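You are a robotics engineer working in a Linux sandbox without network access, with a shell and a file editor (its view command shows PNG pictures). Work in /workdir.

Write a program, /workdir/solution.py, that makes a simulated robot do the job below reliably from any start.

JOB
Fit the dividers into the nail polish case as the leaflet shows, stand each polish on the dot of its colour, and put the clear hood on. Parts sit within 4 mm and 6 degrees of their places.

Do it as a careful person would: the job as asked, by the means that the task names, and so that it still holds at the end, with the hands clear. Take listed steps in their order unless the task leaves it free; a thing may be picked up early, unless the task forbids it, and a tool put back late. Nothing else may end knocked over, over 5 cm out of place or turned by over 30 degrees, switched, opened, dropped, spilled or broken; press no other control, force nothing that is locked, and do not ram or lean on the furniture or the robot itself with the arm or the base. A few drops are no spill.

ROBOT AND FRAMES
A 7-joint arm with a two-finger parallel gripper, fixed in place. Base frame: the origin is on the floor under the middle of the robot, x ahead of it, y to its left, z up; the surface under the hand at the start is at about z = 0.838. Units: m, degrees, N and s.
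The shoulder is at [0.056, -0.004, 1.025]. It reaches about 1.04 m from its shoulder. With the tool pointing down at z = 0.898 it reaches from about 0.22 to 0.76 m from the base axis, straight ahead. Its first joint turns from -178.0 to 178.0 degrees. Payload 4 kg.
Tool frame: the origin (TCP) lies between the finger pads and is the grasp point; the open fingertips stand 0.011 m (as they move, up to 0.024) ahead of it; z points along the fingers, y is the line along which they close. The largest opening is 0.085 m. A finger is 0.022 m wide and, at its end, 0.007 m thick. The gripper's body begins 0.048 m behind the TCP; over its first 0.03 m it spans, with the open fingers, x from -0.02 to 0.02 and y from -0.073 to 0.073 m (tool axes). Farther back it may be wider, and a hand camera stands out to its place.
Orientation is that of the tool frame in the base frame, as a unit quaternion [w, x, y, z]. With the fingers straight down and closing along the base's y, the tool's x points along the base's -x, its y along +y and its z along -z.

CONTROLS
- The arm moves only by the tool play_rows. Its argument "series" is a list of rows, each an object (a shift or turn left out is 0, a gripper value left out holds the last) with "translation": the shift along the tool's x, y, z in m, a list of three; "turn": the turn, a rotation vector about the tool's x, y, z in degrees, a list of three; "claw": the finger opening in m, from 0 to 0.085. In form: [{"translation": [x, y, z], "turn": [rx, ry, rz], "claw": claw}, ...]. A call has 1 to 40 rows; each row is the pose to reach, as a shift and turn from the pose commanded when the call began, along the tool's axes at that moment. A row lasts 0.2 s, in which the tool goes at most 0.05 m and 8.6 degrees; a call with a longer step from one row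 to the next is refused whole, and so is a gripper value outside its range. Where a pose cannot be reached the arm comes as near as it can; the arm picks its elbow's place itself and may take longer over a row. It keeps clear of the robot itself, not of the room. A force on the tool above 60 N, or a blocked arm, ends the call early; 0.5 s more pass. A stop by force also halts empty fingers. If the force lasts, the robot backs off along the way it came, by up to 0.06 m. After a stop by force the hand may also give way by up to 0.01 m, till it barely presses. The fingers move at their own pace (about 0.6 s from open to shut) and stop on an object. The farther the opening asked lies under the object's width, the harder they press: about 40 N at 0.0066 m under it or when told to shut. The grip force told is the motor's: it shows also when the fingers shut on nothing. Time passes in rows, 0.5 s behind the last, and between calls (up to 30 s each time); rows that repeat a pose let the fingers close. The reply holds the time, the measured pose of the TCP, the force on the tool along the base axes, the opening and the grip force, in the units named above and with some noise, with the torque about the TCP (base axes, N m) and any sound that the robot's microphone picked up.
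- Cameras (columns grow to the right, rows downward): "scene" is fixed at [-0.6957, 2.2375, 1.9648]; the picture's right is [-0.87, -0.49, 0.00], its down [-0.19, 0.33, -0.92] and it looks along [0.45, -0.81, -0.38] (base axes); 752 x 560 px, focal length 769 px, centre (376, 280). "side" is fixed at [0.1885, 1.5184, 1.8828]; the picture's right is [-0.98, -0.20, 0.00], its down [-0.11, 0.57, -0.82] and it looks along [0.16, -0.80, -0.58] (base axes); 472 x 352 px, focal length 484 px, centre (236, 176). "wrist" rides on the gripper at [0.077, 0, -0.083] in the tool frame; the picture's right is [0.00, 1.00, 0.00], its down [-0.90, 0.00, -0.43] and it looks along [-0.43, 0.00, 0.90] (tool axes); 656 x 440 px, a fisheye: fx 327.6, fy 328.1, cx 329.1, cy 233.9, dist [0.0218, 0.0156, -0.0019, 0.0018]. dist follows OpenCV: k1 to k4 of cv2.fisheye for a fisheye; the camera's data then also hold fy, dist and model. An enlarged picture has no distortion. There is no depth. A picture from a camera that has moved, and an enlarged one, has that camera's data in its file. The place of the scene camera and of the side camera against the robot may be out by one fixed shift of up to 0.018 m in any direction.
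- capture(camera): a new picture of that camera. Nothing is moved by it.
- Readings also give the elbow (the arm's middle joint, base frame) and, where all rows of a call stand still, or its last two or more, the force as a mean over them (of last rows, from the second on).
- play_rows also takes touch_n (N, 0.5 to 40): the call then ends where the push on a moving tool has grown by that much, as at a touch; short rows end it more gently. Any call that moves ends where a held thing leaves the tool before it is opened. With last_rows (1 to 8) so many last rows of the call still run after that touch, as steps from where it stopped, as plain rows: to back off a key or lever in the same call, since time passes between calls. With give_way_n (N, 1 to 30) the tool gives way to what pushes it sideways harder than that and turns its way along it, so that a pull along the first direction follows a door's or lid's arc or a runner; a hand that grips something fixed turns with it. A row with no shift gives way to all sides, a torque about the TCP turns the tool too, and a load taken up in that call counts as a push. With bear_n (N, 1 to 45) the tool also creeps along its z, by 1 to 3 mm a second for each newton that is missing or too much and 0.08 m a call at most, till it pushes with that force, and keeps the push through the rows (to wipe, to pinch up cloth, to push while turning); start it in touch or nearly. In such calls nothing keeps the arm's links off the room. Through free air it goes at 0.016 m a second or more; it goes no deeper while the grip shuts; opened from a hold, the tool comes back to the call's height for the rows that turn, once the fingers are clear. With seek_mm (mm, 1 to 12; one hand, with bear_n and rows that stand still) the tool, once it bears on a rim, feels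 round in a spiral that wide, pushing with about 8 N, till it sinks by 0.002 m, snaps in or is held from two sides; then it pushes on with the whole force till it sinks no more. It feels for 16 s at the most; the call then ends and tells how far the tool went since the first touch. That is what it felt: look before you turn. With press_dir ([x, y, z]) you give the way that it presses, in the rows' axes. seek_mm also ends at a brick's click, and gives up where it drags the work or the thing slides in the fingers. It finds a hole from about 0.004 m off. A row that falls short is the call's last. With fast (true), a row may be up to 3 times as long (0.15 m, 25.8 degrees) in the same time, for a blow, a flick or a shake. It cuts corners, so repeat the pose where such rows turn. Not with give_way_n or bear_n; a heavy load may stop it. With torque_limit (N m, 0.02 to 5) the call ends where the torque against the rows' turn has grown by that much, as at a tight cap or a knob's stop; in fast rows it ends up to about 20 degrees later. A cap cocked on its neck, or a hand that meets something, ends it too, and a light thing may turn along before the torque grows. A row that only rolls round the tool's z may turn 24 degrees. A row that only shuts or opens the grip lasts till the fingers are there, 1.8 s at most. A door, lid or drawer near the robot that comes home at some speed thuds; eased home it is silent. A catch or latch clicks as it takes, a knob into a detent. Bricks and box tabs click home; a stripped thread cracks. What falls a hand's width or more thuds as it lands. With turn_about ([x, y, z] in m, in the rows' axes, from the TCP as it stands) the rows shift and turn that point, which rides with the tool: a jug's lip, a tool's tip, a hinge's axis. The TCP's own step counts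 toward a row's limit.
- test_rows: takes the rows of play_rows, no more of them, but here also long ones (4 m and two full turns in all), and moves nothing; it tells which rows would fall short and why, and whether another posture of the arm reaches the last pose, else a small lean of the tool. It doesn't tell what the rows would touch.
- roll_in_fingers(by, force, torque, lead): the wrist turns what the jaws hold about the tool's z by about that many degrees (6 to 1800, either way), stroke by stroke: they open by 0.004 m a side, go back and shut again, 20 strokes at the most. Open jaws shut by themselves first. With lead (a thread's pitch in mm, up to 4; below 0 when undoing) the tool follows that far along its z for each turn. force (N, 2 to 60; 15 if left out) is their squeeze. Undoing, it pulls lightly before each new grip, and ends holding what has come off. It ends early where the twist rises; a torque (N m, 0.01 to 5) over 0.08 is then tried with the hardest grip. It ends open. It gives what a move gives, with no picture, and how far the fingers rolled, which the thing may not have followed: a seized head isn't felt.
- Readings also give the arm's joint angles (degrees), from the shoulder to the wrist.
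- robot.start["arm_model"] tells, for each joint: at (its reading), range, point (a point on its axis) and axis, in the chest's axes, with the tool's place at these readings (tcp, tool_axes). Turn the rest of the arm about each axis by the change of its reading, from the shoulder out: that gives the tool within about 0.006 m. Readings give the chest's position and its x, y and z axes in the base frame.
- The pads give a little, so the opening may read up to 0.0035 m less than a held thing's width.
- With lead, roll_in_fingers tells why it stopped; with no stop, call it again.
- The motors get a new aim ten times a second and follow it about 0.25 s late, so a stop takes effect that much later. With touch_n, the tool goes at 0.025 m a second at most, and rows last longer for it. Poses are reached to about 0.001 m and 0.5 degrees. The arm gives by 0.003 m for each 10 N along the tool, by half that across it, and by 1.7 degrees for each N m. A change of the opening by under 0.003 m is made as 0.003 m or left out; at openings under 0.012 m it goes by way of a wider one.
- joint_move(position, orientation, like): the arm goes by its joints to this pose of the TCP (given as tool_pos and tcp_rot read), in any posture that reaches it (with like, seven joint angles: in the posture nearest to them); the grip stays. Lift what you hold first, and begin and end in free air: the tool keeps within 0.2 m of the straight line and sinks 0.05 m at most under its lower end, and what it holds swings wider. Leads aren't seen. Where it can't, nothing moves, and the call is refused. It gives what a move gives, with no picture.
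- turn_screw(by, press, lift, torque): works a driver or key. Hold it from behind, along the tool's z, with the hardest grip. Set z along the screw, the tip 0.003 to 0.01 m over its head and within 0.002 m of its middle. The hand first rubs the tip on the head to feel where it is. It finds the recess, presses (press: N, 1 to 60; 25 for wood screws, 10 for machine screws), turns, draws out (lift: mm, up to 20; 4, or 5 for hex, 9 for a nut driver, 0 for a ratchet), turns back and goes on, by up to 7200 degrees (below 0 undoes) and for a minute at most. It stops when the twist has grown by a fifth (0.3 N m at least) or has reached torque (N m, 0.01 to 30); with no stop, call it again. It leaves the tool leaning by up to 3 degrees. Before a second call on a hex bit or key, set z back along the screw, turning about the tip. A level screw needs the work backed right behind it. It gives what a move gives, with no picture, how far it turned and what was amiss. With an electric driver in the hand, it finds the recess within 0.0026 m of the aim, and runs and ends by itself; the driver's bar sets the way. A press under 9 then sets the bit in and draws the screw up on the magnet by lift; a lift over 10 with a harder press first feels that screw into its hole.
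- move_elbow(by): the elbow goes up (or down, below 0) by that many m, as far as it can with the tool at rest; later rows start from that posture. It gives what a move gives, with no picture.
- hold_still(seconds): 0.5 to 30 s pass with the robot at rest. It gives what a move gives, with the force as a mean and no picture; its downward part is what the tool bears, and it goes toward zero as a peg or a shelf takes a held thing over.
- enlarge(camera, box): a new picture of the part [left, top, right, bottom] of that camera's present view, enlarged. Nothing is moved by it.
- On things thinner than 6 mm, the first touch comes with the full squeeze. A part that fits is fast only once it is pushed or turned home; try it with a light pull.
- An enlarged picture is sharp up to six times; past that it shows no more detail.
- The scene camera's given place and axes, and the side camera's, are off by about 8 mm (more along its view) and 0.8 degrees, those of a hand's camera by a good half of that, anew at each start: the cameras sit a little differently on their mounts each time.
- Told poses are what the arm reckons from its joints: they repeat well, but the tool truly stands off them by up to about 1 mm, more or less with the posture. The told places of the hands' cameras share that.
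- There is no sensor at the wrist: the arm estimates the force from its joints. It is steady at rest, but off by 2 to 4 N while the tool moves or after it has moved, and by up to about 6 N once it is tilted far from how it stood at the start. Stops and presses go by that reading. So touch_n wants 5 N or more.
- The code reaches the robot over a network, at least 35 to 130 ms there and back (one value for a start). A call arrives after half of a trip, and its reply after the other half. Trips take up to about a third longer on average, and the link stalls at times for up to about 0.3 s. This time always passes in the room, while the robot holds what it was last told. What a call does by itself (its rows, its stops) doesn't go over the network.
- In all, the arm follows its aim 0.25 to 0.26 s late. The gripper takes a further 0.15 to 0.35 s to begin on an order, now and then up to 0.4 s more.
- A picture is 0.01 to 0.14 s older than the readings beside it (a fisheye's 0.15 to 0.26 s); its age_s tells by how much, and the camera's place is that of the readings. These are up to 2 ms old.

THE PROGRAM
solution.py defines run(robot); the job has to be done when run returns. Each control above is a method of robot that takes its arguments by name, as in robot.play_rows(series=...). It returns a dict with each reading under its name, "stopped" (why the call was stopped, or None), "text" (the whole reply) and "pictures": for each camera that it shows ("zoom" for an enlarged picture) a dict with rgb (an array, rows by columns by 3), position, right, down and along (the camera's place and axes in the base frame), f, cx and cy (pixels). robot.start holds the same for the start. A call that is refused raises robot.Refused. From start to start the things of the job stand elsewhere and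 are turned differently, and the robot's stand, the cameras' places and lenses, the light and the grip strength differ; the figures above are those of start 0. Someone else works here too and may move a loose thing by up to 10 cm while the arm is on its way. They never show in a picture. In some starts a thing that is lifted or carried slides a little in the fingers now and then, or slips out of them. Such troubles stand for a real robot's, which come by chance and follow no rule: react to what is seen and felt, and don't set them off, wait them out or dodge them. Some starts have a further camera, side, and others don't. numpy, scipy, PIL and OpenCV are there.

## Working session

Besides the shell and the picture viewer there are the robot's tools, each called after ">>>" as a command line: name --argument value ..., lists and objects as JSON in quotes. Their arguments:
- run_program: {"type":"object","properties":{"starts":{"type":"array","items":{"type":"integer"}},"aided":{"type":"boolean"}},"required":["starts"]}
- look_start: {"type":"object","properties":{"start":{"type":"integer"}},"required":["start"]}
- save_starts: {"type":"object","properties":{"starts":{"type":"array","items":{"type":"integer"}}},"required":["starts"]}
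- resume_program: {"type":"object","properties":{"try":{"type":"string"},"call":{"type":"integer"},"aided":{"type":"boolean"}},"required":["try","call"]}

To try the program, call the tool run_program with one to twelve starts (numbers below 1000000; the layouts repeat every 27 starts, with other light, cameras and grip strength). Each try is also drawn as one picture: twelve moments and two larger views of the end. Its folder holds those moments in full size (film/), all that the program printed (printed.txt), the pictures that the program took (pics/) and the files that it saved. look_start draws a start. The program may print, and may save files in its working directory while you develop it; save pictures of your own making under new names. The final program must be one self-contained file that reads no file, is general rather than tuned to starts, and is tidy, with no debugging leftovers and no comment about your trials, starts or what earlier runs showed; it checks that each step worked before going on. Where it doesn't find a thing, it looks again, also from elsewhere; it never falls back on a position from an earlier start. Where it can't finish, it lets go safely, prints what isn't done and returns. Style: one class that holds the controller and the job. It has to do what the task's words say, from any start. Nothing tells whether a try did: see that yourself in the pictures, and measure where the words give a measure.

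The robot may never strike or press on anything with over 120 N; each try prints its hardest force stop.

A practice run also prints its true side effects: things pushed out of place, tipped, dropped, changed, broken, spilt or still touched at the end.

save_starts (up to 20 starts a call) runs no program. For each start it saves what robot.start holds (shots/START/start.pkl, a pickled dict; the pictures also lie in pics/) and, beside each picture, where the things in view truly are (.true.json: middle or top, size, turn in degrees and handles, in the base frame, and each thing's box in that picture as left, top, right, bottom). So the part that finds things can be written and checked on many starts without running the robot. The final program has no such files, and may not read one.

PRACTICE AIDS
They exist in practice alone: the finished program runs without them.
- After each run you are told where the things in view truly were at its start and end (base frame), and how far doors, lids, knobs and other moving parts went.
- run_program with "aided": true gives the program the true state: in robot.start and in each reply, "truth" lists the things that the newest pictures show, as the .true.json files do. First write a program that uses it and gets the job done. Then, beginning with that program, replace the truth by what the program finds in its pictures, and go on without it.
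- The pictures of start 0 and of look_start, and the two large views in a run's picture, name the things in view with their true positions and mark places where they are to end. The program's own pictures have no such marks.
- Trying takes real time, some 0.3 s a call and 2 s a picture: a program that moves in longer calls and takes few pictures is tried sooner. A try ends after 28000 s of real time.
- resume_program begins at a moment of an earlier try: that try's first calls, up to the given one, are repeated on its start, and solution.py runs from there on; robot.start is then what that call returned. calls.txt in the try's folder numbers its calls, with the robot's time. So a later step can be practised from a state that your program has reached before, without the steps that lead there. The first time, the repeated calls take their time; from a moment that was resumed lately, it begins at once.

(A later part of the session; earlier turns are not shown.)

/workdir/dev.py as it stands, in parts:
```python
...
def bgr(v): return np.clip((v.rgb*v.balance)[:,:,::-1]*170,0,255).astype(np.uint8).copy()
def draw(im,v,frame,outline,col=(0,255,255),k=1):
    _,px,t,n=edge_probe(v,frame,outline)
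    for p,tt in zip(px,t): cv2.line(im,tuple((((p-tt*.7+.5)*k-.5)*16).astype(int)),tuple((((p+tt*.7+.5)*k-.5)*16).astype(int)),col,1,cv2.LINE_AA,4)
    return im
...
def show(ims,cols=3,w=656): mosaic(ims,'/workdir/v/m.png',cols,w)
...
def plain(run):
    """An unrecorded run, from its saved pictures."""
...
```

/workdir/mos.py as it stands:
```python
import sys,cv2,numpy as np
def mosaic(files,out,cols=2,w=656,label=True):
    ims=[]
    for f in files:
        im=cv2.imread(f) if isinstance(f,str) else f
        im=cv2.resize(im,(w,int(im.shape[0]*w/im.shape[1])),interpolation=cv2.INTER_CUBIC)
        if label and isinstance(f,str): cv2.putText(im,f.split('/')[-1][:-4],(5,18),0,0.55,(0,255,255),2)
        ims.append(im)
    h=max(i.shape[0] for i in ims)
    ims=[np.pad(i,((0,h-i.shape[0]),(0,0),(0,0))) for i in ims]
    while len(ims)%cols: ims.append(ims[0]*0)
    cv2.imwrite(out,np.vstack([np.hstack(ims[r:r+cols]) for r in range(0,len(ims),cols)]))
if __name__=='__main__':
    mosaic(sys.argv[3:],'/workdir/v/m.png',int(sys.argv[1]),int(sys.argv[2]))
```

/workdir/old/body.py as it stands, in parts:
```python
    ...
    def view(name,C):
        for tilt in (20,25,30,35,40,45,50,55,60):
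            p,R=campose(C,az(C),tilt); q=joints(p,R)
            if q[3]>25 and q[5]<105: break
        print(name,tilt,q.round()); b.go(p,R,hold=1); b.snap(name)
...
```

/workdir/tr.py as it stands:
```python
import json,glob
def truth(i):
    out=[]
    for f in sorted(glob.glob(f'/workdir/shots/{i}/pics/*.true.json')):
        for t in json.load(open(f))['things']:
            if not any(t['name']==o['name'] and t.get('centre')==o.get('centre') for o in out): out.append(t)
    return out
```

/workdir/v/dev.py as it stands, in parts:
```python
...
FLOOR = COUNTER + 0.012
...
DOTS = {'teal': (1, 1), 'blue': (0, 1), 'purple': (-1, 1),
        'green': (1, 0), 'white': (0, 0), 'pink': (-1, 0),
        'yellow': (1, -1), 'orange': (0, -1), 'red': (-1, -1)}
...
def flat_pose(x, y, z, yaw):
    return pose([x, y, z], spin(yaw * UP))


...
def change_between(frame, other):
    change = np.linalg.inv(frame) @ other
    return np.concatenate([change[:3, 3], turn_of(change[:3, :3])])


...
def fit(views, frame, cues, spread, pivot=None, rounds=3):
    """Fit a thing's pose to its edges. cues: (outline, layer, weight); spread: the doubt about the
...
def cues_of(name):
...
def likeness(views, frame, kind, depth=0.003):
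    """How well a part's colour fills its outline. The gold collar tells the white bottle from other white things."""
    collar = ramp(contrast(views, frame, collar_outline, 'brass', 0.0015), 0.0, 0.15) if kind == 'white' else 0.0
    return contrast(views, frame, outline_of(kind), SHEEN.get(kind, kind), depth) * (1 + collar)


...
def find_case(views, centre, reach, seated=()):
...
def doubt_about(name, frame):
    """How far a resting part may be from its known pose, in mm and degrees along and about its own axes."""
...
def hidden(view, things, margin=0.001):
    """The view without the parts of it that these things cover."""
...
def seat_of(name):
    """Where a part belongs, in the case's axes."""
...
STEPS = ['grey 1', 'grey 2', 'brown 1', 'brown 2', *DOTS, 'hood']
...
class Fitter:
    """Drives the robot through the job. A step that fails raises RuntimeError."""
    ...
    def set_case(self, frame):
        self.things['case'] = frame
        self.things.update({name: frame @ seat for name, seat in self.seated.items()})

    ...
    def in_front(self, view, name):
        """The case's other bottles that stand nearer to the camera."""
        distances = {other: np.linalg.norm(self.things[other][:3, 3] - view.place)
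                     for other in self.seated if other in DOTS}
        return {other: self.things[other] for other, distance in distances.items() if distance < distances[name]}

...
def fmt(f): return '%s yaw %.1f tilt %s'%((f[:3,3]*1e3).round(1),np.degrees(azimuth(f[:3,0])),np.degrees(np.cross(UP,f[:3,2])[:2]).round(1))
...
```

View /workdir/v/m255.png

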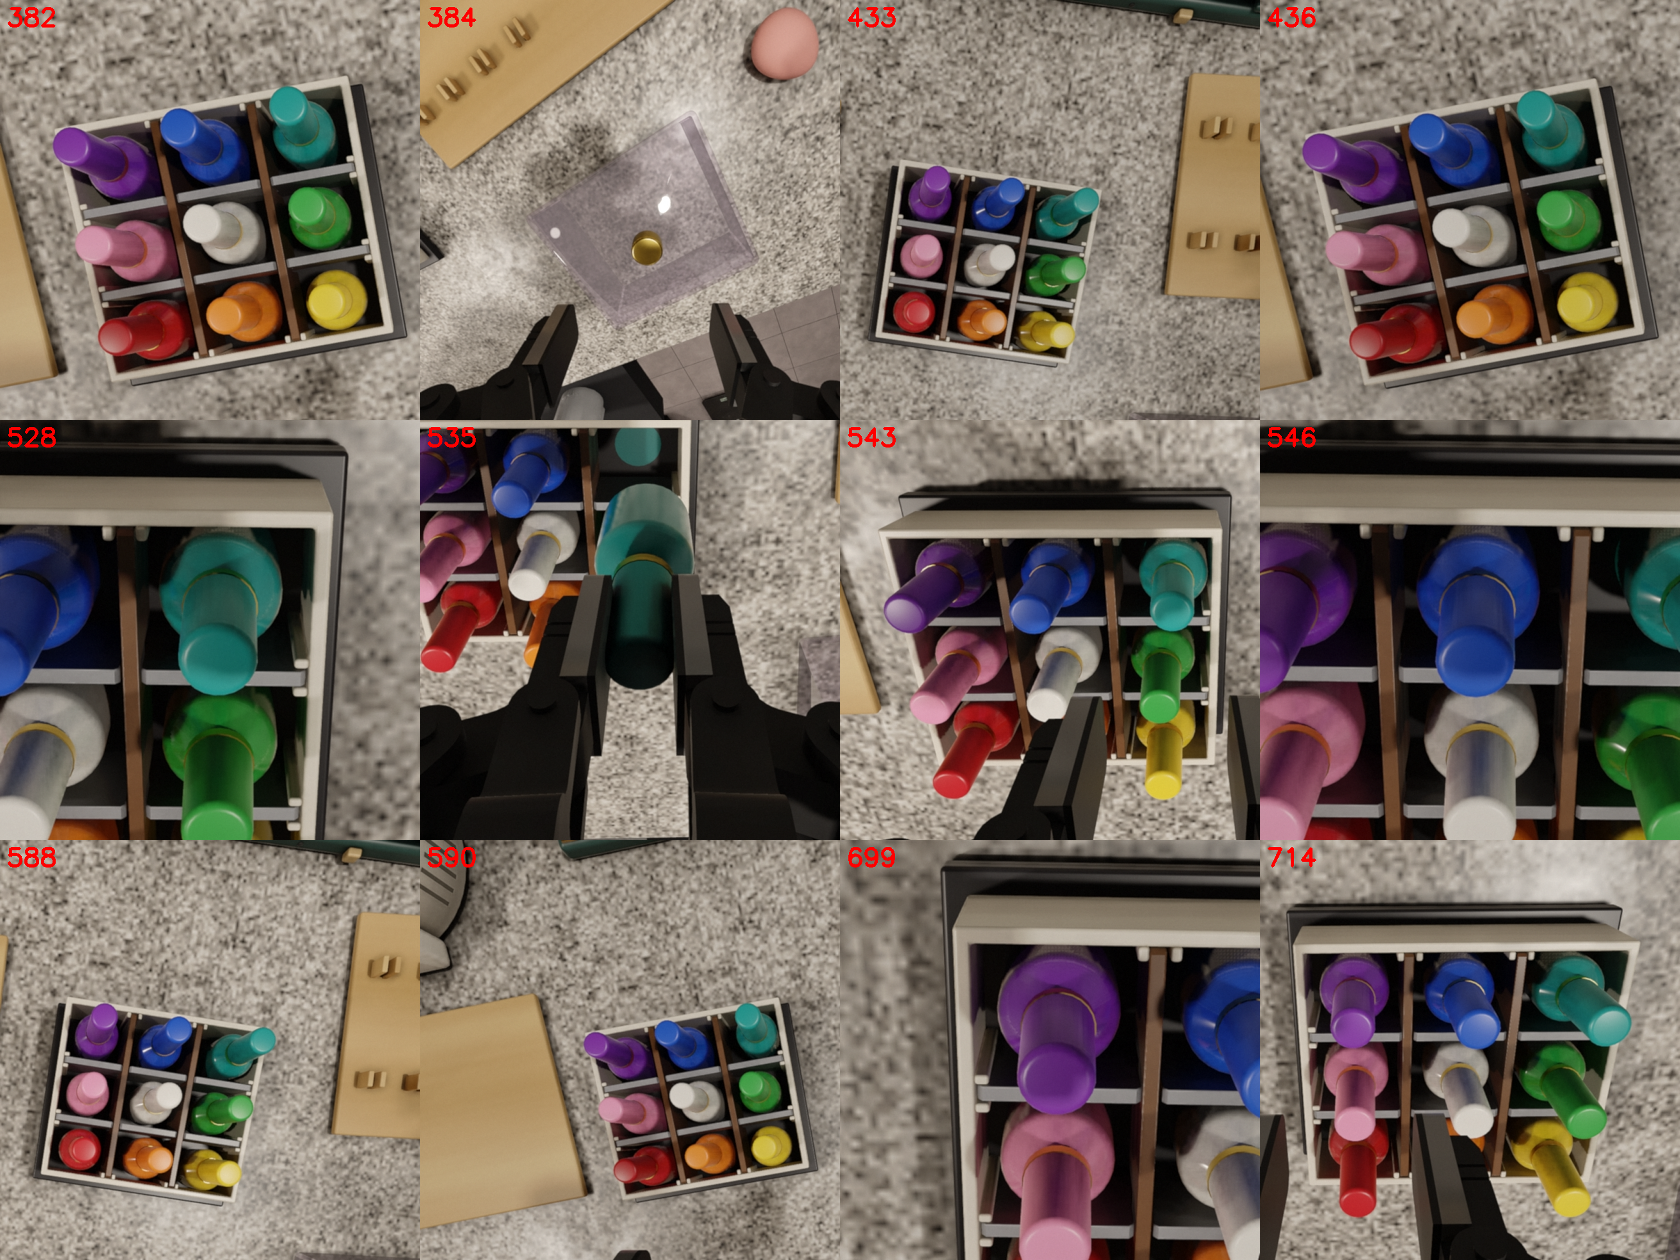

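```bash
cd /workdir && cat dev.py; grep -n "def find_case" -A42 src/c_find.py
```

```text
import pickle,glob,os,sys,time
import numpy as np, cv2
src=''.join(open(f).read() for f in sorted(glob.glob('/workdir/src/*.py')))
open('/workdir/sol.py','w').write(src)
sys.path.insert(0,'/workdir')
from sol import *
import sol
def oldview(f,mount=np.zeros(6),bal=np.ones(3)/170):
    d=pickle.load(open(f,'rb')); v=read_view(d['pic'],mount,bal,d['w']); v.truth=d['truth']; return v
def bgr(v): return np.clip((v.rgb*v.balance)[:,:,::-1]*170,0,255).astype(np.uint8).copy()
def draw(im,v,frame,outline,col=(0,255,255),k=1):
    _,px,t,n=edge_probe(v,frame,outline)
    for p,tt in zip(px,t): cv2.line(im,tuple((((p-tt*.7+.5)*k-.5)*16).astype(int)),tuple((((p+tt*.7+.5)*k-.5)*16).astype(int)),col,1,cv2.LINE_AA,4)
    return im
from mos import mosaic
def show(ims,cols=3,w=656): mosaic(ims,'/workdir/v/m.png',cols,w)
def g8(a,lo=0,hi=1): return cv2.cvtColor((np.clip((a-lo)/(hi-lo),0,1)*255).astype(np.uint8),cv2.COLOR_GRAY2BGR)
def lv(f,mount=None):
    d=pickle.load(open(f,'rb')); v=read_view(d['pic'],d['mount'] if mount is None else mount,d['bal'],d['w']); v.truth=d['truth']; v.d=d; return v
def fmt(f): return '%s yaw %.2f tilt %s'%((f[:3,3]*1e3).round(2),np.degrees(azimuth(f[:3,0])),np.degrees(np.cross(UP,f[:3,2])[:2]).round(2))
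def big(v,k=1.5): return cv2.resize(bgr(v),None,fx=k,fy=k,interpolation=cv2.INTER_CUBIC)
def tframe(t,z=None): return flat_pose(*t['centre'][:2],t['foot_top_z'][0] if z is None else z,np.radians(t['yaw']))
def tget(v,name): return [t for t in v.truth if t['name']==name]
def records(run):
    out=[]
    for p in sorted(glob.glob(f'/workdir/runs/{run}/rec*.pk')):
      with open(p,'rb') as f:
        while True:
            try: out.append(pickle.load(f))
            except EOFError: break
    return out
def pic_of(rep):
    p=dict(list(rep['pictures'].values())[0]); p['rgb']=cv2.imdecode(p['rgb'],1); return p
def views_of(run,mount=np.zeros(6),bal=np.ones(3)/170,lo=1,hi=9999):
    V={}; w=.085
    for n,(name,kw,rep) in enumerate(records(run)):
        w=rep.get('grip_width',w)
        if name in('capture','enlarge') and lo<=n<=hi: V[n]=read_view(pic_of(rep),mount,bal,w)
    return V
from tr import truth
LAY=list(range(27))
def data(i):
    run=[r for r in ('013','012','011','010') if os.path.exists(f'/workdir/runs/{r}_start{i}/cal.pk') and (r,i)!=('013',6)][0]+f'_start{i}'
    m,bal,case,row,n=pickle.load(open(f'/workdir/runs/{run}/cal.pk','rb'))
    V=list(views_of(run,m,bal,lo=n).values())
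    T={}
    for t in truth(i): T.setdefault(t['name'],[]).append(t)
    return Record(case=case,row=row,S=[v for v in V if v.dist is not None],Z=[v for v in V if v.dist is None],T=T,run=run,m=m,bal=bal)
def axis_err(f,t):
    c=f[:3,3]+.036*f[:3,2]; return '%s tilt %.0f/%d'%(((c-t['centre'])*1e3).round(1),tilt_of(f),t['tilt'])
def roomim(room,things,k=3):
    solid=room.gaps<0; h=np.where(solid.any(0),room.heights[len(room.heights)-1-np.argmax(solid[::-1],0)],COUNTER)
    im=cv2.applyColorMap((ramp(h,COUNTER,1.16)*255).astype(np.uint8),cv2.COLORMAP_TURBO)
    im[room.board&~solid.any(0)]=(80,140,180); im[room.counter&~room.board&~solid.any(0)]=(90,90,90)
    im=cv2.resize(im,None,fx=k,fy=k,interpolation=cv2.INTER_NEAREST)
    for n,f in things.items():
        p=grid_index(room.grid,carry(f,bounds(n)))*k+k/2
        cv2.polylines(im,[cv2.convexHull(p.astype(np.int32))],True,(255,255,255),1)
    return im[::-1]
np.set_printoptions(suppress=True,linewidth=200)
def job(run):
    room,th,row,m,bal,n=pickle.load(open(f'/workdir/runs/{run}/room.pk','rb'))
    R=records(run); W=[]; w=.085
    for _,_,rep in R: w=rep.get('grip_width',w); W.append(w)
    return Record(room=room,th=th,row=row,m=m,bal=bal,n=n,R=R,view=lambda k:read_view(pic_of(R[k][2]),m,bal,W[k]))
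def state(run,n): return Record(**pickle.load(open(f'/workdir/v/state_{run}_{n}.pk','rb')))
exec(open('/workdir/rec.py').read().split('class Rec')[0].replace('def fmt','def fmt2'))
import json
def plain(run):
    """An unrecorded run, from its saved pictures."""
    P={int(os.path.basename(p).split('_')[0]):p for p in glob.glob(f'/workdir/runs/{run}/pics/*_[zw]*.json')}
    def pic(n):
        d=json.load(open(P[n])); d['rgb']=cv2.imread(P[n][:-4]+'png')[:,:,::-1].copy(); return d
    f=f'/workdir/v/plain_{run}.pk'
    if not os.path.exists(f):
        Z=sorted(n for n in P if 'zoom' in P[n]); first=Z[0]; nxt=min(n for n in P if n>first and 'wrist' in P[n]); ov=pic(max(n for n in P if n<first))
        bal=1/np.median(ov['rgb'][ov['rgb'].min(-1)>90],0); v=read_view(ov,np.zeros(6),bal,.085)
        case=find_case([v],level(v.place,0)+.1*unit(level(v.place-SHOULDER,0)),.15)[0][1]
        V=[read_view(pic(n),np.zeros(6),bal,.085) for n in Z if n<nxt]; m,case=calibrate(V,case,np.zeros(6))
        if bal.min()<1/235: bal=balance_by_floor(V,case)
        pickle.dump((m,bal,case),open(f,'wb'))
    m,bal,case=pickle.load(open(f,'rb'))
    return Record(m=m,bal=bal,case=case,P=P,pic=pic,view=lambda n,w=.085:read_view(pic(n),m,bal,w))
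56:def find_case(views, centre, reach, seated=()):
57-    pattern = [(colour, FLOOR + 0.034 * (colour in seated), PITCH * np.array([DOTS[colour]]), 0.1) for colour in DOTS]
58-    pattern += [('white', FLOOR + WALL, border(RIM - 0.002), 0.5), ('dark', FLOOR + WALL, border(RIM - 0.002), -0.3),
59-                ('dark', FLOOR, border(BASE - 0.003), 0.3), ('dark', FLOOR, patch(PITCH * 1.5, (4, 4)) * 0.9, 0.3)]
60-    found = []
61-    for score, x, y, yaw in scan(views, pattern, centre, reach, np.radians(np.arange(0, 360, 3)), 2, 0.003):
62-        guess = flat_pose(x, y, FLOOR, yaw)
63-        inside = {name: guess @ seat_of(name) for name in seated if name != 'hood'}
64-        frame, support = fit([hidden(view, inside) for view in nearest_views(views, guess[:3, 3], 4)], guess,
65-                             cues_of('case'), [3, 3, 0.01, 0.01, 0.01, 2.5])
66-        found.append((score * support, frame))
67-    return ranked(found)
68-
69-
70-def find_row(views, case):
71-    """A frame on the middle line of the polishes' board, level with the case, with y away from the robot."""
72-    pattern = [('wood', BOARD, border((0.135, 0.075), 7), 1.0), ('wood', BOARD, patch((0.1, 0.04), (5, 3)), 1.0),
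73-               ('wood', BOARD, border((0.155, 0.095), 7), -1.0)]
74-    _, x, y, yaw = scan(views, pattern, case[:3, 3], 0.4, np.radians(np.arange(0, 180, 3)), 1, 0.006)[0]
75-    row = flat_pose(x, y, COUNTER, yaw + np.pi * (heading(yaw + np.pi / 2) @ (case[:3, 3] - SHOULDER) < 0))
76-    return shifted(row, row[:3, 0] * (row[:3, 0] @ (case[:3, 3] - row[:3, 3])))
77-
78-
79-def fit_hood(views, frame, spreads):
80-    for spread in spreads:
81-        frame, support = fit(views, frame, cues_of('hood'), spread, nudged(frame, [0, 0, KNOB_TOP, 0, 0, 0]))
82-    return support * ramp(contrast(views, frame, knob_outline, 'brass', 0.002), -0.3, 0.3), frame
83-
84-
85-def find_hood(views, centre, reach):
86-    top, knob = COUNTER + 0.004 + HOOD[2], COUNTER + KNOB_TOP - 0.002
87-    pattern = [('brass', knob, patch((0.006, 0.006), (3, 3)), 0.6), ('brass', knob, border((0.025, 0.025), 3), -0.6),
88-               ('tint', top, border(HOOD[:2] - 0.006, 6), 2.0), ('tint', top, border(HOOD[:2] + 0.008, 6), -1.5),
89-               ('tint', top, patch((0.04, 0.04), (2, 2)), 0.5)]
90-    found = []
91-    for _, x, y, yaw in scan(views, pattern, centre, reach, np.radians(np.arange(0, 180, 3)), 5, 0.003):
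92-        near = nearest_views(views, np.array([x, y, top]), 3)
93-        found.append(ranked(fit_hood(near, flat_pose(x, y, COUNTER + 0.004, yaw + turn), [[4, 4, 4, 0.3, 0.3, 3]])
94-                            for turn in (0, np.pi / 2))[0])
95-    return ranked(found)
96-
97-
98-def find_dividers(views, kind, centre, reach, count):
```

```bash
cd /workdir && cat src/b_fit.py
```

```text
# ------------------------------------------------------------------ outlines
# An outline gives, for a camera at `eye` in the thing's own axes, points on the thing's edges,
# the tangent at each (half the stretch that the point stands for) and the way out of the thing.

def line(start, end, out, spacing=0.008):
    start, end = np.array(start, float), np.array(end, float)
    count = max(1, round(np.linalg.norm(end - start) / spacing))
    points = start + (np.arange(count)[:, None] + 0.5) / count * (end - start)
    return np.hstack([points, np.tile((end - start) / count * 0.45, (count, 1)), np.tile(out, (count, 1))])


def ring(centre, radius, count):
    out = np.array([heading(a) for a in np.arange(count) * 2 * np.pi / count])
    return np.hstack([centre + radius * out, np.cross(UP, out) * radius * 1.6 / count, out])


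def frame_lines(half, z, inset=0.004, sign=1):
    (a, b), (c, d) = half, half - inset
    return np.vstack([line([-c, s * b, z], [c, s * b, z], [0, s * sign, 0]) for s in (-1, 1)]
                     + [line([s * a, -d, z], [s * a, d, z], [s * sign, 0, 0]) for s in (-1, 1)])


def box_edges(low, high, eye, creases=True, spacing=0.008):
    """The edges of a box that the eye sees: its silhouette and, if asked, those inside it."""
    found = []
    for k in range(3):
        i, j = (k + 1) % 3, (k + 2) % 3
        for si, sj in ((-1, -1), (-1, 1), (1, -1), (1, 1)):
            start, out = np.array(low, float), np.zeros(3)
            start[i], start[j] = (low, high)[si > 0][i], (low, high)[sj > 0][j]
            out[i], out[j] = si, sj
            faces = int(si * (eye[i] - start[i]) > 0) + int(sj * (eye[j] - start[j]) > 0)
            if faces == 1 or (faces == 2 and creases):
                end = start.copy()
                end[k] = high[k]
                found.append(line(start, end, out, spacing))
    return np.vstack(found)


def behind(points, eye, z):
    """Where the lines from the eye to the points cross the height z."""
    return points[:, :2] + (eye[:2] - points[:, :2]) * (z - points[:, 2:3]) / (eye[2] - points[:, 2:3])


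def dots_outline(eye, colours=DOTS):
    edges = np.vstack([ring(level(PITCH * DOTS[colour], 0.0), DOT, 16) for colour in colours])
    return edges[np.all(abs(behind(edges[:, :3], eye, WALL)) < RIM - 0.008, axis=1)]


def case_outline(eye):
    base = box_edges(level(-BASE, -0.012), level(BASE, 0.0), eye, creases=False)
    base = base[np.any(abs(behind(base[:, :3], eye, WALL)) > RIM + 0.002, axis=1)]
    return np.vstack([frame_lines(RIM, WALL), frame_lines(RIM - PLATE, WALL, sign=-1), base])


def divider_outline(eye, kind):
    half, slot = LENGTH[kind] / 2, SLOT[kind]
    edges = box_edges([-half, -PLATE / 2, 0.0], [half, PLATE / 2, WALL], eye, spacing=0.005)
    open_side = WALL if kind == 'grey' else 0.0
    edges = edges[(abs(abs(edges[:, 0]) - slot) > 0.0045) | (abs(edges[:, 2] - open_side) > 1e-4)]
    near = np.sign(eye[1]) * PLATE / 2
    cuts = [line([x, near, WALL / 2], [x, near, open_side], [-side, 0, 0], 0.006)
            for side in (-1, 1) for x in (side * 0.0026 - slot, side * 0.0026 + slot)]
    if kind == 'grey':
        cuts += [line([x, -PLATE / 2, WALL], [x, PLATE / 2, WALL], [-side, 0, 0])
                 for side in (-1, 1) for x in (side * 0.0028 - slot, side * 0.0028 + slot)]
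    return np.vstack([edges] + cuts)


def divider_ends(eye, kind):
    """The short edges, with their bevels, that an eye in the divider's own plane sees."""
    half, low = LENGTH[kind] / 2, WALL - BEVEL
    marks = [(half + BEVEL, BEVEL if abs(eye[0]) > half + BEVEL else low), (half + BEVEL, low), (-half, WALL)]
    if kind == 'grey':
        marks += [(slot + x, z) for slot in (-SLOT[kind], SLOT[kind])
                  for x, z in ((0.0036, WALL), (-0.0026, low), (-0.0036, WALL))]
    else:
        marks.append((half, WALL))
    return np.array([[np.sign(eye[0]) * x, 0, z, 0, 0.0013, 0, np.sign(eye[0] * x), 0, 0] for x, z in marks])


def hood_outline(eye):
    return box_edges(level(-HOOD, 0.0), HOOD, eye, creases=False, spacing=0.012)


def turned_outline(eye, profile, spacing=0.006):
    """The silhouette of a convex turned part, given as rows of height and radius."""
    ray = unit(profile[:, 0].mean() * UP - eye)
    side = unit(np.cross(UP, ray) + [1e-9, 0.0, 0.0])
    ahead = np.cross(ray, side)
    angles = (np.arange(16) + 0.5) * np.pi / 8
    out = np.cos(angles)[:, None] * side + np.sin(angles)[:, None] * ahead
    rim = profile[np.argmax(out[:, 2:] * profile[:, 0] + np.hypot(out[:, :1], out[:, 1:2]) * profile[:, 1], 1)]
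    parts = [np.hstack([rim[:, :1] * UP + rim[:, 1:] * unit(out * [1, 1, 0]), np.cross(ray, out) * 0.0012, out])]
    first, last = profile[profile[:, 1] > 0.9 * profile[:, 1].max()][[0, -1], 0]
    for height in np.arange(first + 0.003, last - 0.002, spacing / max(ahead[2], 0.2)):
        radius = np.interp(height, *profile.T)
        parts += [np.hstack([height * UP + s * radius * side, ahead * 0.002, s * side])[None] for s in (-1, 1)]
    return np.vstack(parts)


def covered(points, eye, profile, margin):
    """Whether the eye sees the points within a turned part's silhouette."""
    rays = unit(points - eye)
    heights = np.linspace(profile[0, 0], profile[-1, 0], 12)
    climbs = np.where(abs(rays[:, 2:]) < 1e-6, 1e-6, rays[:, 2:])
    crossings = eye + rays[:, None] * ((heights - eye[2]) / climbs)[..., None]
    return np.any(np.hypot(crossings[..., 0], crossings[..., 1]) < np.interp(heights, *profile.T) + margin, 1)


def polish_outline(eye):
    body, cap = turned_outline(eye, BODY), turned_outline(eye, CAP)
    return np.vstack([body[~covered(body[:, :3], eye, CAP, 0.002)], cap[~covered(cap[:, :3], eye, BODY, 0.002)]])


def collar_outline(eye):
    """The two edges of the gold ring under a bottle's cap, on the side that faces the eye."""
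    edges = np.vstack([ring(height * UP, 0.0084, 24) for height in (0.037, 0.040)])
    facing = edges[:, 6:] @ unit(eye - 0.038 * UP) > 0.7 * np.hypot(*unit(eye - 0.038 * UP)[:2])
    edges[:, 6:] = np.sign(edges[:, 2:3] - 0.038) * UP
    return edges[facing & (unit(eye - 0.038 * UP)[2] > -0.5)]


def knob_outline(eye):
    return turned_outline(eye, np.array([[KNOB_TOP - 0.018, KNOB], [KNOB_TOP - 0.002, KNOB], [KNOB_TOP, KNOB - 0.002]]))


# ------------------------------------------------------------------ fitting

def eye_of(view, frame):
    return (view.place - frame[:3, 3]) @ frame[:3, :3]


def edge_probe(view, frame, outline):
    """The outline's points that the view shows, with their pixels, tangents and outward normals."""
    edges = outline(eye_of(view, frame))
    pixels, ahead, outside = project(view, carry(frame, np.stack(
        [edges[:, :3], edges[:, :3] + edges[:, 3:6], edges[:, :3] + 0.001 * edges[:, 6:]])))
    tangents = ahead - pixels
    normals = unit(tangents[:, ::-1] * [1, -1])
    normals *= np.where(np.sum(normals * (outside - pixels), 1) < 0, -1, 1)[:, None]
    seen = (sample(view.clear, pixels) > 0.99) & (np.linalg.norm(tangents, axis=1) > 0.7)
    return edges[seen, :3], pixels[seen], tangents[seen], normals[seen]


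def edge_strength(view, name, pixels, tangents, normals, span):
    """How strong an edge crosses each normal, pixel by pixel from -span to span."""
    steps = np.arange(-span - 1, span + 2)
    spots = (pixels[:, None, None] + steps[:, None, None] * normals[:, None, None]
             + np.linspace(-1, 1, 5)[:, None] * tangents[:, None, None])
    values = sample(layer(view, name), spots).mean(2)
    drop = values[:, :-2] - values[:, 2:]
    strength = np.linalg.norm(drop, axis=2) if drop.ndim == 3 else np.maximum(drop, 0)
    return strength * (sample(view.clear, spots[:, :, 2]) > 0.99)[:, 1:-1]


def nearest_edges(strength, expected, window):
    """The offset and strength of the best edge near each expected offset."""
    span, rows = strength.shape[1] // 2, np.arange(len(strength))
    offsets = np.arange(-span, span + 1)
    crest = np.zeros_like(strength)
    crest[:, 1:-1] = strength[:, 1:-1] * (strength[:, 1:-1] >= np.maximum(strength[:, :-2], strength[:, 2:]))
    near = np.exp(-0.5 * ((offsets - expected[:, None]) / np.reshape(window, (-1, 1))) ** 2)
    k = np.clip(np.argmax(np.sqrt(crest) * near, 1), 1, 2 * span - 1)
    before, top, after = strength[rows, k - 1], crest[rows, k], strength[rows, k + 1]
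    return k - span + np.clip(0.5 * (before - after) / np.minimum(before - 2 * top + after, -1e-6), -1, 1), top


def fit(views, frame, cues, spread, pivot=None, rounds=3):
    """Fit a thing's pose to its edges. cues: (outline, layer, weight); spread: the doubt about the
    pose, three shifts in mm and three turns in degrees, in its own axes or the pivot's. Gives the
    pose and, from 0 to 1, how well its edges are borne out."""
    offset_of_pivot = np.eye(4) if pivot is None else np.linalg.inv(frame) @ pivot

    def changed(by):
        return nudged(frame @ offset_of_pivot, by) @ np.linalg.inv(offset_of_pivot)

    spread = np.array(spread, float) * np.repeat([1e-3, np.pi / 180], 3)
    random, total, support = np.random.default_rng(0), np.zeros(6), 0.0
    for stage in range(rounds):
        reach = 0.3 ** stage
        rows = []
        for view in views:
            for outline, name, weight in cues:
                points, pixels, tangents, normals = edge_probe(view, frame, outline)
                if not len(points):
                    continue
                moved = np.stack([carry(changed(1e-4 * way), points) for way in np.eye(6)])
                slope = np.sum((project(view, moved) - pixels) * normals, 2).T * spread * 1e4
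                scale = view.fx * 1e-3 / np.linalg.norm(carry(frame, points) - view.place, axis=1)
                rows.append((view, name, pixels, tangents, normals, slope, scale, np.full(len(points), weight)))
        if not rows:
            return frame, 0.0
        slope, scale, weight = (np.concatenate([row[k] for row in rows]) for k in (5, 6, 7))
        span = int(np.clip(2.5 * reach * np.linalg.norm(slope, axis=1).max(), 8, 120))
        strength = np.vstack([edge_strength(*row[:5], span) for row in rows])
        typical = max(np.median(strength.max(1)), 0.04)
        merit = (strength / (strength + typical) * weight[:, None]).astype(np.float32)

        change, index = np.zeros(6), np.arange(len(slope))
        for width in reach * np.array([1.0, 0.5, 0.25, 0.1])[stage:]:
            smooth = ndimage.gaussian_filter1d(merit, max(0.7, 0.15 * width * np.median(np.linalg.norm(slope, axis=1))))
            trials = change + width * random.standard_normal((1200, 6)) * random.uniform(0, 1.3, (1200, 1))
            at = np.clip(np.round(trials @ slope.T).astype(int) + span, 0, 2 * span)
            change = trials[np.argmax(smooth[index, at].sum(1) / weight.sum() - 0.004 * ((total + trials) ** 2).sum(1))]

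        window = np.maximum(1.2, 0.5 * scale)
        for _ in range(4):
            offset, top = nearest_edges(strength, slope @ change, window)
            sure = top / (top + 0.5 * typical)
            trust = weight * sure / (1 + ((offset - slope @ change) / (0.6 * window)) ** 2) ** 2 / window ** 2
            change = np.linalg.solve(slope.T * trust @ slope + np.eye(6), slope.T @ (trust * offset) - total)
        borne = ramp(abs(offset - slope @ change), 1.6 * window, 0.8 * window) * ramp(top, 0.02, 0.08)
        support = float(np.sum(weight * borne) / (weight.sum() + 5))
        frame, total = changed(change * spread), total + change
    return frame, support


def contrast(views, frame, outline, name, depth=0.003):
    """How much more of a layer lies just inside the outline than just outside it."""
    inside, outside, count = 0.0, 0.0, 8.0
    for view in views:
        edges = outline(eye_of(view, frame))
        pixels = project(view, carry(frame, edges[:, :3] + np.reshape([-depth, depth], (2, 1, 1)) * unit(edges[:, 6:])))
        seen = sample(view.clear, pixels).min(0)
        values = sample(layer(view, name), pixels) * seen
        inside, outside, count = inside + values[0].sum(), outside + values[1].sum(), count + seen.sum()
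    return float((inside - outside) / count)


def balance_by_floor(views, case):
    """The colour balance for a camera in which the counter burns out, from the case's dark floor."""
    points = carry(case, corners(*zip(-PITCH / 2, PITCH / 2), (0.0,)))
    return FLOOR_COLOUR / np.median([sample(blur(view.rgb, 4), project(view, points)) for view in views], (0, 1))


def calibrate(views, case, mount):
    """Fit the camera's error on its mount, and the case's pose, to the dots in several views."""
    state = np.concatenate([mount, case[:3, 3], [azimuth(case[:3, 0])]])
    for window in (6.0, 3.0, 1.5):
        marks = []
        for view in views:
            aim(view, state[:6])
            guess = find_case([view], case[:3, 3], 0.05)[0][1] if window > 5 else flat_pose(*state[6:])
            seen, support = fit([view], guess, [(dots_outline, 'light', 1.0)],
                                np.array([1, 1, 1, 0.15, 0.15, 0.4]) * window, rounds=2)
            points, pixels, tangents, normals = edge_probe(view, seen, dots_outline)
            if support > 0.5:
                strength = edge_strength(view, 'light', pixels, tangents, normals, 6)
                offset, _ = nearest_edges(strength, np.zeros(len(pixels)), 1.5)
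                marks.append((view, points, pixels + offset[:, None] * normals, normals))

        def misfit(trial):
            errors = [trial[:3] / 0.004, trial[3:6] / 0.007, [(trial[8] - FLOOR) / 0.00005]]
            for mark_view, mark_points, mark_pixels, mark_normals in marks:
                aim(mark_view, trial[:6])
                expected = project(mark_view, carry(flat_pose(*trial[6:]), mark_points))
                error = np.sum((expected - mark_pixels) * mark_normals, 1)
                errors.append(error / (1 + (error / (2 * window)) ** 2) ** 0.25)
            return np.concatenate(errors)

        if len(marks) < 4:
            return None
        result = least_squares(misfit, state, x_scale=1e-3)
        state = result.x
    return (state[:6], flat_pose(*state[6:])) if np.median(abs(result.fun)) < 1.0 else None
```

```bash
cd /workdir && cat > t140.py <<'EOF'
from dev import *
J=plain('042_start255')
print(fmt(J.case), [(n,os.path.basename(p)[4]) for n,p in sorted(J.P.items()) if 420<n<440 or 578<n<592 or 745<n<760])
seated={n:seat_of(n) for n in STEPS[:-1]}
for ws,z,rv,z2 in (((428,430),431,(433,435),436),((583,585),586,(588,590),591),((749,751),752,(754,756),757),(None,None,(379,381),382)):
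    frame=J.case
    def again(n,frame):
        v=hidden(J.view(n),{k:frame@s for k,s in seated.items()})
        f,s=fit([v],frame,cues_of('case'),[1.5,1.5,.01,.01,.01,1]); print('  again',n,round(s,2),fmt(f)); return f
    if ws:
        V=[J.view(n) for n in ws]
        r=find_case(V,J.case[:3,3],.16,seated); print([(round(s,2),fmt(f)) for s,f in r]); frame=again(z,r[0][1])
    frame=again(z2,frame)
    F=Fitter.__new__(Fitter); F.seated=dict(seated); F.things={}; F.set_case(frame)
    V=[J.view(n) for n in rv]
    for name in DOTS:
        vs=[hidden(v,F.in_front(v,name)) for v in V]
        f,s=fit(vs,F.things[name],cues_of(name),doubt_about(name,F.things[name]))
        print('   ',name,round(s,2),round(likeness(vs,f,name),2),(change_between(F.things[name],f)[:3]*1e3).round(1))
EOF
OMP_NUM_THREADS=1 python3 t140.py; cmp solution.py v/sol_042.py && echo same
```

```text
[522.92 -11.97 850.01] yaw -91.14 tilt [0. 0.] [(422, 'z'), (424, 'z'), (426, 'z'), (428, 'w'), (430, 'w'), (431, 'z'), (433, 'z'), (435, 'z'), (436, 'z'), (438, 'z'), (579, 'w'), (581, 'w'), (583, 'w'), (585, 'w'), (586, 'z'), (588, 'z'), (590, 'z'), (591, 'z'), (747, 'w'), (749, 'w'), (751, 'w'), (752, 'z'), (754, 'z'), (756, 'z'), (757, 'z'), (759, 'z')]
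[(0.78, '[524.04 -13.25 850.  ] yaw -90.92 tilt [0. 0.]'), (0.27, '[443.51  -9.6  850.  ] yaw 90.53 tilt [-0.  0.]')]
  again 431 0.57 [523.53 -15.29 850.  ] yaw -91.12 tilt [0. 0.]
  again 436 0.67 [522.28 -17.18 850.  ] yaw -91.19 tilt [ 0. -0.]
    teal 0.65 0.8 [-6.4  1.  -0. ]
    blue 0.49 0.77 [-5.9  0.2  0. ]
    purple 0.54 0.74 [-5.1  0.2  0. ]
    green 0.53 0.73 [-6.5  0.3 -0. ]
    white 0.64 0.29 [-4.9  0.4  0. ]
    pink 0.56 0.66 [-5.2 -0.2  0. ]
    yellow 0.51 0.57 [-5.6 -0.5 -0. ]
    orange 0.42 0.42 [-2.6  1.1  0. ]
    red 0.48 0.46 [-4.1  0.   0. ]
[(0.76, '[524.17 -12.85 850.  ] yaw -90.78 tilt [0. 0.]'), (0.24, '[441.8  -10.37 850.  ] yaw 91.97 tilt [ 0. -0.]')]
  again 586 0.53 [523.04 -15.16 850.  ] yaw -90.60 tilt [ 0. -0.]
  again 591 0.72 [522.83 -12.23 850.  ] yaw -91.04 tilt [ 0. -0.]
    teal 0.56 0.74 [3.7 0.5 0. ]
    blue 0.45 0.77 [-1.1 -0.6 -0. ]
    purple 0.56 0.77 [-0.6  0.1  0. ]
    green 0.45 0.68 [-1.8 -0.5  0. ]
    white 0.6 0.29 [-0.8  0.2  0. ]
    pink 0.56 0.68 [-1.1 -0.3  0. ]
    yellow 0.5 0.58 [-1.1 -1.2  0. ]
    orange 0.4 0.37 [-0.   0.8  0. ]
    red 0.47 0.49 [0.  0.1 0. ]
[(0.8, '[524.41  -9.59 850.  ] yaw -90.39 tilt [-0.  0.]'), (0.28, '[443.57  -9.81 850.  ] yaw 90.50 tilt [ 0. -0.]')]
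  again 752 0.56 [523.47  -7.55 850.  ] yaw -91.15 tilt [-0.  0.]
  again 757 0.56 [522.93  -7.89 850.  ] yaw -91.16 tilt [-0.  0.]
    teal 0.55 0.72 [ 3.5 -0.3  0. ]
    blue 0.48 0.74 [ 2.5 -1.   0. ]
    purple 0.58 0.82 [ 3.9  0.2 -0. ]
    green 0.45 0.66 [ 2.3 -0.6  0. ]
    white 0.62 0.27 [3.9 0.2 0. ]
    pink 0.61 0.69 [ 3.6 -0.3  0. ]
    yellow 0.55 0.54 [ 3.1 -1.3  0. ]
    orange 0.43 0.39 [ 4.4  0.4 -0. ]
    red 0.51 0.52 [ 4.6 -0.3  0. ]
  again 382 0.66 [522.64 -11.61 850.01] yaw -91.14 tilt [ 0. -0.]
    teal 0.55 0.75 [-1.2  0.6  0. ]
    blue 0.46 0.77 [-1.  -0.2  0. ]
    purple 0.59 0.78 [0.2 0.2 0. ]
    green 0.49 0.68 [-1.1 -0.4  0. ]
    white 0.64 0.26 [0.2 0.4 0. ]
    pink 0.57 0.67 [ 0.  -0.3  0. ]
    yellow 0.55 0.59 [-0.3 -1.1 -0. ]
    orange 0.4 0.37 [0.9 1.2 0. ]
    red 0.49 0.49 [1.  0.2 0. ]
same
```

```bash
cd /workdir; cp -r src src_042; sed -n 1,55p src/c_find.py; grep -n "^def hidden" -A22 src/*.py; grep -n "^def layer" -A62 src/a_head.py; grep -n "^def read_view" -A32 src/a_head.py; sed -n 1,60p src/a_head.py
```

```text
# ------------------------------------------------------------------ finding things

def ranked(found):
    """Pairs of a score and a pose, the best first."""
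    return sorted(found, key=lambda item: -item[0])


def patch(half, count, middle=(0.0, 0.0)):
    xs, ys = (np.linspace(-h, h, n) + m for h, n, m in zip(half, count, middle))
    return corners(xs, ys, (0.0,))[:, :2]


def border(half, count=5):
    points = patch(half, (count, count))
    return points[np.any(abs(points) >= np.array(half) - 1e-9, axis=1)]


def outline_of(name):
    if name in DOTS:
        return polish_outline
    if name in LENGTH:
        return lambda eye: divider_outline(eye, name)
    return hood_outline if name == 'hood' else case_outline


def cues_of(name):
    outline = outline_of(name)
    if name in DOTS:
        return [(outline, name, 1.0), (outline, 'edges', 0.6)] + [(collar_outline, 'edges', 1.0)] * (name == 'white')
    if name == 'hood':
        return [(outline, 'tint', 1.0), (outline, 'edges', 0.4), (knob_outline, 'edges', 0.6)]
    return [(outline, 'edges', 1.0)] + [(dots_outline, 'light', 1.0)] * (name == 'case')


def edge_on_cues(kind):
    """Cues to a divider that is seen edge-on.
    A brown one's far end shows by its colour, a grey one's near end by its lightness."""
    end, name = (2, 'brown') if kind == 'brown' else (0, 'light')
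    return [(outline_of(kind), 'edges', 0.3), (lambda eye: divider_ends(eye, kind), 'edges', 5.0),
            (lambda eye: divider_ends(eye, kind)[[end]], name, 5.0)]


def likeness(views, frame, kind, depth=0.003):
    """How well a part's colour fills its outline. The gold collar tells the white bottle from other white things."""
    collar = ramp(contrast(views, frame, collar_outline, 'brass', 0.0015), 0.0, 0.15) if kind == 'white' else 0.0
    return contrast(views, frame, outline_of(kind), SHEEN.get(kind, kind), depth) * (1 + collar)


def nearest_views(views, point, count):
    showing = [view for view in views if sample(view.clear, project(view, point[None]))[0] > 0.99]
    return sorted(showing, key=lambda view: np.linalg.norm(view.place - point))[:count]


src/d_room.py:105:def hidden(view, things, margin=0.001):
src/d_room.py-106-    """The view without the parts of it that these things cover."""
src/d_room.py-107-    clear = view.clear.copy()
src/d_room.py-108-    for name, frame in things.items():
src/d_room.py-109-        for low, high, radius in solids(name):
src/d_room.py-110-            pixels = project(view, carry(frame, corners(*zip(low - radius - margin, high + radius + margin))))
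src/d_room.py-111-            cv2.fillConvexPoly(clear, cv2.convexHull(np.clip(pixels, -2e4, 2e4).astype(np.int32)), 0)
src/d_room.py-112-    return Record(**{**vars(view), 'clear': clear})
src/d_room.py-113-
src/d_room.py-114-
src/d_room.py-115-def thing_balls(name):
src/d_room.py-116-    """A thing as balls (x, y, z, radius) in its own axes."""
src/d_room.py-117-    balls = []
src/d_room.py-118-    for low, high, radius in solids(name):
src/d_room.py-119-        spans = [np.linspace(a, b, 1 + int((b - a) / 0.03) + (b - a > 0.005)) if radius else
src/d_room.py-120-                 np.linspace(a + 0.002, b - 0.002, 1 + int((b - a) / 0.025)) for a, b in zip(low, high)]
src/d_room.py-121-        balls += [[*point, radius or 0.002] for point in corners(*spans)]
src/d_room.py-122-    return np.array(balls)
src/d_room.py-123-
src/d_room.py-124-
src/d_room.py-125-def hand_balls(opening):
src/d_room.py-126-    """The gripper, its camera and the wrist as balls (x, y, z, radius) in the tool's axes."""
src/d_room.py-127-    y, tip = opening / 2, reach_of_tips(opening)
264:def layer(view, name):
265-    """A picture of how much each pixel looks like the named colour or kind of surface."""
266-    key = view.token, name
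267-    image = RECENT_LAYERS.pop(key) if key in RECENT_LAYERS else np.asarray(draw_layer(view, name), np.float32)
268-    RECENT_LAYERS[key] = image
269-    while sum(kept.nbytes for kept in RECENT_LAYERS.values()) > 55e6:
270-        del RECENT_LAYERS[next(iter(RECENT_LAYERS))]
271-    return image
272-
273-
274-def plan_grid(low, high, step):
275-    xs, ys = np.arange(low[0], high[0], step), np.arange(low[1], high[1], step)
276-    return np.stack([*np.meshgrid(xs, ys), np.zeros((len(ys), len(xs)))], -1).astype(np.float32)
277-
278-
279-def plan_map(views, name, grid, z):
280-    """A layer seen from above on the plane at z, as a mean over the views."""
281-    total, weight = np.zeros(grid.shape[:-1], np.float32), 0.3
282-    for view in views:
283-        pixels = project(view, grid + z * UP)
284-        clear = sample(view.clear, pixels)
285-        total, weight = total + clear * sample(layer(view, name), pixels), weight + clear
286-    return (total / weight).astype(np.float32)
287-
288-
289-def peaks(score, count, apart):
290-    rows, columns = np.nonzero(score == ndimage.maximum_filter(score, apart))
291-    order = np.argsort(-score[rows, columns])[:count]
292-    return list(zip(rows[order], columns[order]))
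293-
294-
295-def scan(views, pattern, centre, reach, yaws, count, step=0.002):
296-    """The best (score, x, y, yaw) of a pattern of (layer, z, points, weight) near the centre."""
297-    half = int(max(np.linalg.norm(points, axis=1).max() for _, _, points, _ in pattern) / step) + 2
298-    grid = plan_grid(centre[:2] - reach - half * step, centre[:2] + reach + half * step, step)
299-    maps = {key: blur(plan_map(views, key[0], grid, key[1]), 0.7) for key in {part[:2] for part in pattern}}
300-    rows, columns = grid.shape[0] - 2 * half, grid.shape[1] - 2 * half
301-    best, best_yaw = np.full((rows, columns), -9, np.float32), np.zeros((rows, columns))
302-    for yaw in yaws:
303-        score = np.zeros((rows, columns), np.float32)
304-        for name, z, points, weight in pattern:
305-            for i, j in np.round(points @ spin(yaw * UP)[:2, :2].T / step).astype(int) + half:
306-                score += maps[name, z][j:j + rows, i:i + columns] * np.float32(weight / len(points))
307-        best_yaw[score > best] = yaw
308-        best = np.maximum(best, score)
309-    return [(float(best[j, i]), *grid[j + half, i + half, :2].astype(float), best_yaw[j, i])
310-            for j, i in peaks(best, count, int(0.03 / step))]
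198:def read_view(picture, mount, balance, opening):
199-    left, _, right = np.linalg.svd(np.column_stack([picture[k] for k in ('right', 'down', 'along')]))
200-    fisheye = picture.get('model') == 'fisheye'
201-    view = Record(told=pose(picture['position'], left @ right), fx=picture['f'],
202-                  fy=picture.get('fy', picture['f']), cx=picture['cx'] - 0.3 * fisheye,
203-                  cy=picture['cy'] - 0.4 * fisheye, dist=np.array(picture['dist']) if fisheye else None,
204-                  rgb=restored(picture['rgb'], balance), balance=np.float32(balance), token=object(),
205-                  ground=np.zeros(picture['rgb'].shape[:2], bool))
206-    aim(view, mount)
207-    clear = np.ones(view.rgb.shape[:2], np.uint8)
208-    for hull in finger_hulls(opening) + [corners((-0.021, 0.021), (-0.043, 0.043), (-0.048, -0.078))]:
209-        dense = (hull[:, None, None] + np.linspace(0, 1, 5)[:, None] * (hull - hull[:, None])[:, :, None])
210-        pixels = np.clip(project(view, carry(view.tool, dense.reshape(-1, 3))), -2e4, 2e4)
211-        cv2.fillConvexPoly(clear, cv2.convexHull(pixels.round().astype(np.int32)), 0)
212-    margin = 2 * int(0.012 * view.fx) + 1
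213-    view.clear = cv2.erode(clear, np.ones((margin, margin), np.uint8))
214-    return view
215-
216-
217-def speckle(view):
218-    """Where an enlarged picture shows the counter's grain, whose edges run every way."""
219-    millimetre = np.clip(view.fx * 1e-3 * max(-view.axes[2, 2], 0.5) / (view.place[2] - COUNTER), 1.3, 12)
220-    smooth = blur(layer(view, 'edges')[..., 0], 0.5 * millimetre)
221-    slopes = np.stack([cv2.Sobel(smooth, -1, 1, 0), cv2.Sobel(smooth, -1, 0, 1)]) * millimetre / 8
222-    dx, dy = slopes / (np.hypot(*slopes) + 0.02)
223-    xx, xy, yy = (blur(square, 1.5 * millimetre) for square in (dx * dx, dx * dy, dy * dy))
224-    return ramp(blur(xx + yy - np.hypot(xx - yy, 2 * xy), millimetre), 0.06, 0.2)
225-
226-
227-def hsv_of(view):
228-    return cv2.split(cv2.cvtColor(blur(view.rgb * view.balance, 0.8), cv2.COLOR_RGB2HSV))
229-
230-
"""Assemble the nail polish case: dividers, nine polishes, hood."""
from collections import Counter
from contextlib import suppress
from itertools import product
from types import SimpleNamespace as Record

import cv2
import numpy as np
from scipy import ndimage
from scipy.optimize import least_squares
from scipy.spatial import cKDTree
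from scipy.spatial.transform import Rotation

# Measures in m. Heights of parts count from their own foot.
COUNTER = 0.838
BOARD = COUNTER + 0.008
FLOOR = COUNTER + 0.012
WALL = 0.034
BASE = np.array([0.078, 0.069])
RIM = np.array([0.0707, 0.0616])
PITCH = np.array([0.046, 0.040])
DOT = 0.012
PLATE, BEVEL = 0.004, 0.001
LENGTH = {'grey': 0.1312, 'brown': 0.1132}
SLOT = {'grey': 0.023, 'brown': 0.020}
HOOD = np.array([0.0755, 0.0665, 0.0787])
KNOB, KNOB_TOP = 0.012, 0.104
BODY = np.array([[0.0, 0.014], [0.001, 0.0149], [0.029, 0.0149], [0.031, 0.0136], [0.036, 0.008]])
CAP = np.array([[0.037, 0.0082], [0.0705, 0.0076], [0.072, 0.006]])
TALL = CAP[-1, 0]

# The leaflet's order, with each dot's place in the case's own axes.
DOTS = {'teal': (1, 1), 'blue': (0, 1), 'purple': (-1, 1),
        'green': (1, 0), 'white': (0, 0), 'pink': (-1, 0),
        'yellow': (1, -1), 'orange': (0, -1), 'red': (-1, -1)}
# A colour's range of hue, how softly that ends, and the saturations at which it is full and gone again.
PAINT = {'teal': (165, 192, 10, 0.33, 2), 'blue': (215, 240, 10, 0.40, 2), 'purple': (262, 292, 10, 0.40, 2),
         'green': (95, 145, 12, 0.36, 2), 'pink': (308, 343, 8, 0.18, 0.62), 'yellow': (51, 66, 4, 0.38, 2),
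         'orange': (20, 34, 4, 0.52, 2), 'red': (348, 371, 7, 0.52, 2), 'wood': (37, 48, 4, 0.20, 0.8),
         'brown': (8, 30, 5, 0.30, 2), 'brass': (44, 58, 4, 0.48, 2)}
# The layers that show a divider however it lies.
SHEEN = {'grey': 'slate', 'brown': 'tan'}
# Red, green and blue against the counter's: the case's floor, and the bright surfaces that may burn out in a picture.
FLOOR_COLOUR = np.array([0.46, 0.47, 0.508])
BRIGHT = np.array([[1.1, 1.1, 1.1], [1.03, 0.95, 0.77], [1.03, 0.92, 0.66], [1.03, 0.6, 0.18], [1.23, 0.88, 0.46],
                   [1.04, 0.96, 0.27], [1.27, 1.26, 0.63], [1.01, 0.69, 0.8], [1.22, 0.95, 1.13], [1.1, 0.33, 0.25],
                   [1.14, 0.44, 0.51], [0.84, 0.52, 1.14], [0.43, 0.68, 1.25], [0.42, 0.99, 0.54], [0.39, 0.99, 1.03]])

UP = np.array([0.0, 0.0, 1.0])
MIDDLE = WALL / 2 * UP
CAMERA = np.array([0.077, 0.0, -0.083])
CAMERA_AXES = np.array([[0.0, -0.9028, -0.43], [1.0, 0.0, 0.0], [0.0, -0.43, 0.9028]])
OPEN = 0.085
RECENT_LAYERS = {}


# ------------------------------------------------------------------ geometry

def unit(v):
    return v / np.maximum(np.linalg.norm(v, axis=-1, keepdims=True), 1e-12)
```

```bash
cd /workdir && cat > t141.py <<'EOF'
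from dev import *
J=plain('042_start255')
seated={n:seat_of(n) for n in STEPS[:-1]}
ims=[]
for n,fr in ((431,J.case),(431,flat_pose(.52353,-.01529,FLOOR,np.radians(-91.12))),(436,J.case),(436,flat_pose(.52228,-.01718,FLOOR,np.radians(-91.19)))):
    v=hidden(J.view(n),{k:fr@s for k,s in seated.items()})
    im=bgr(v); im[v.clear<.5]//=2
    im=cv2.resize(im,None,fx=1.5,fy=1.5)
    for o,_,_ in cues_of('case'): draw(im,v,fr,o,(0,0,255),1.5)
    ims.append(im); print(im.shape)
show(ims,2,800)
EOF
OMP_NUM_THREADS=1 python3 t141.py
```

```text
(984, 984, 3)
(984, 984, 3)
(984, 984, 3)
(984, 984, 3)
```

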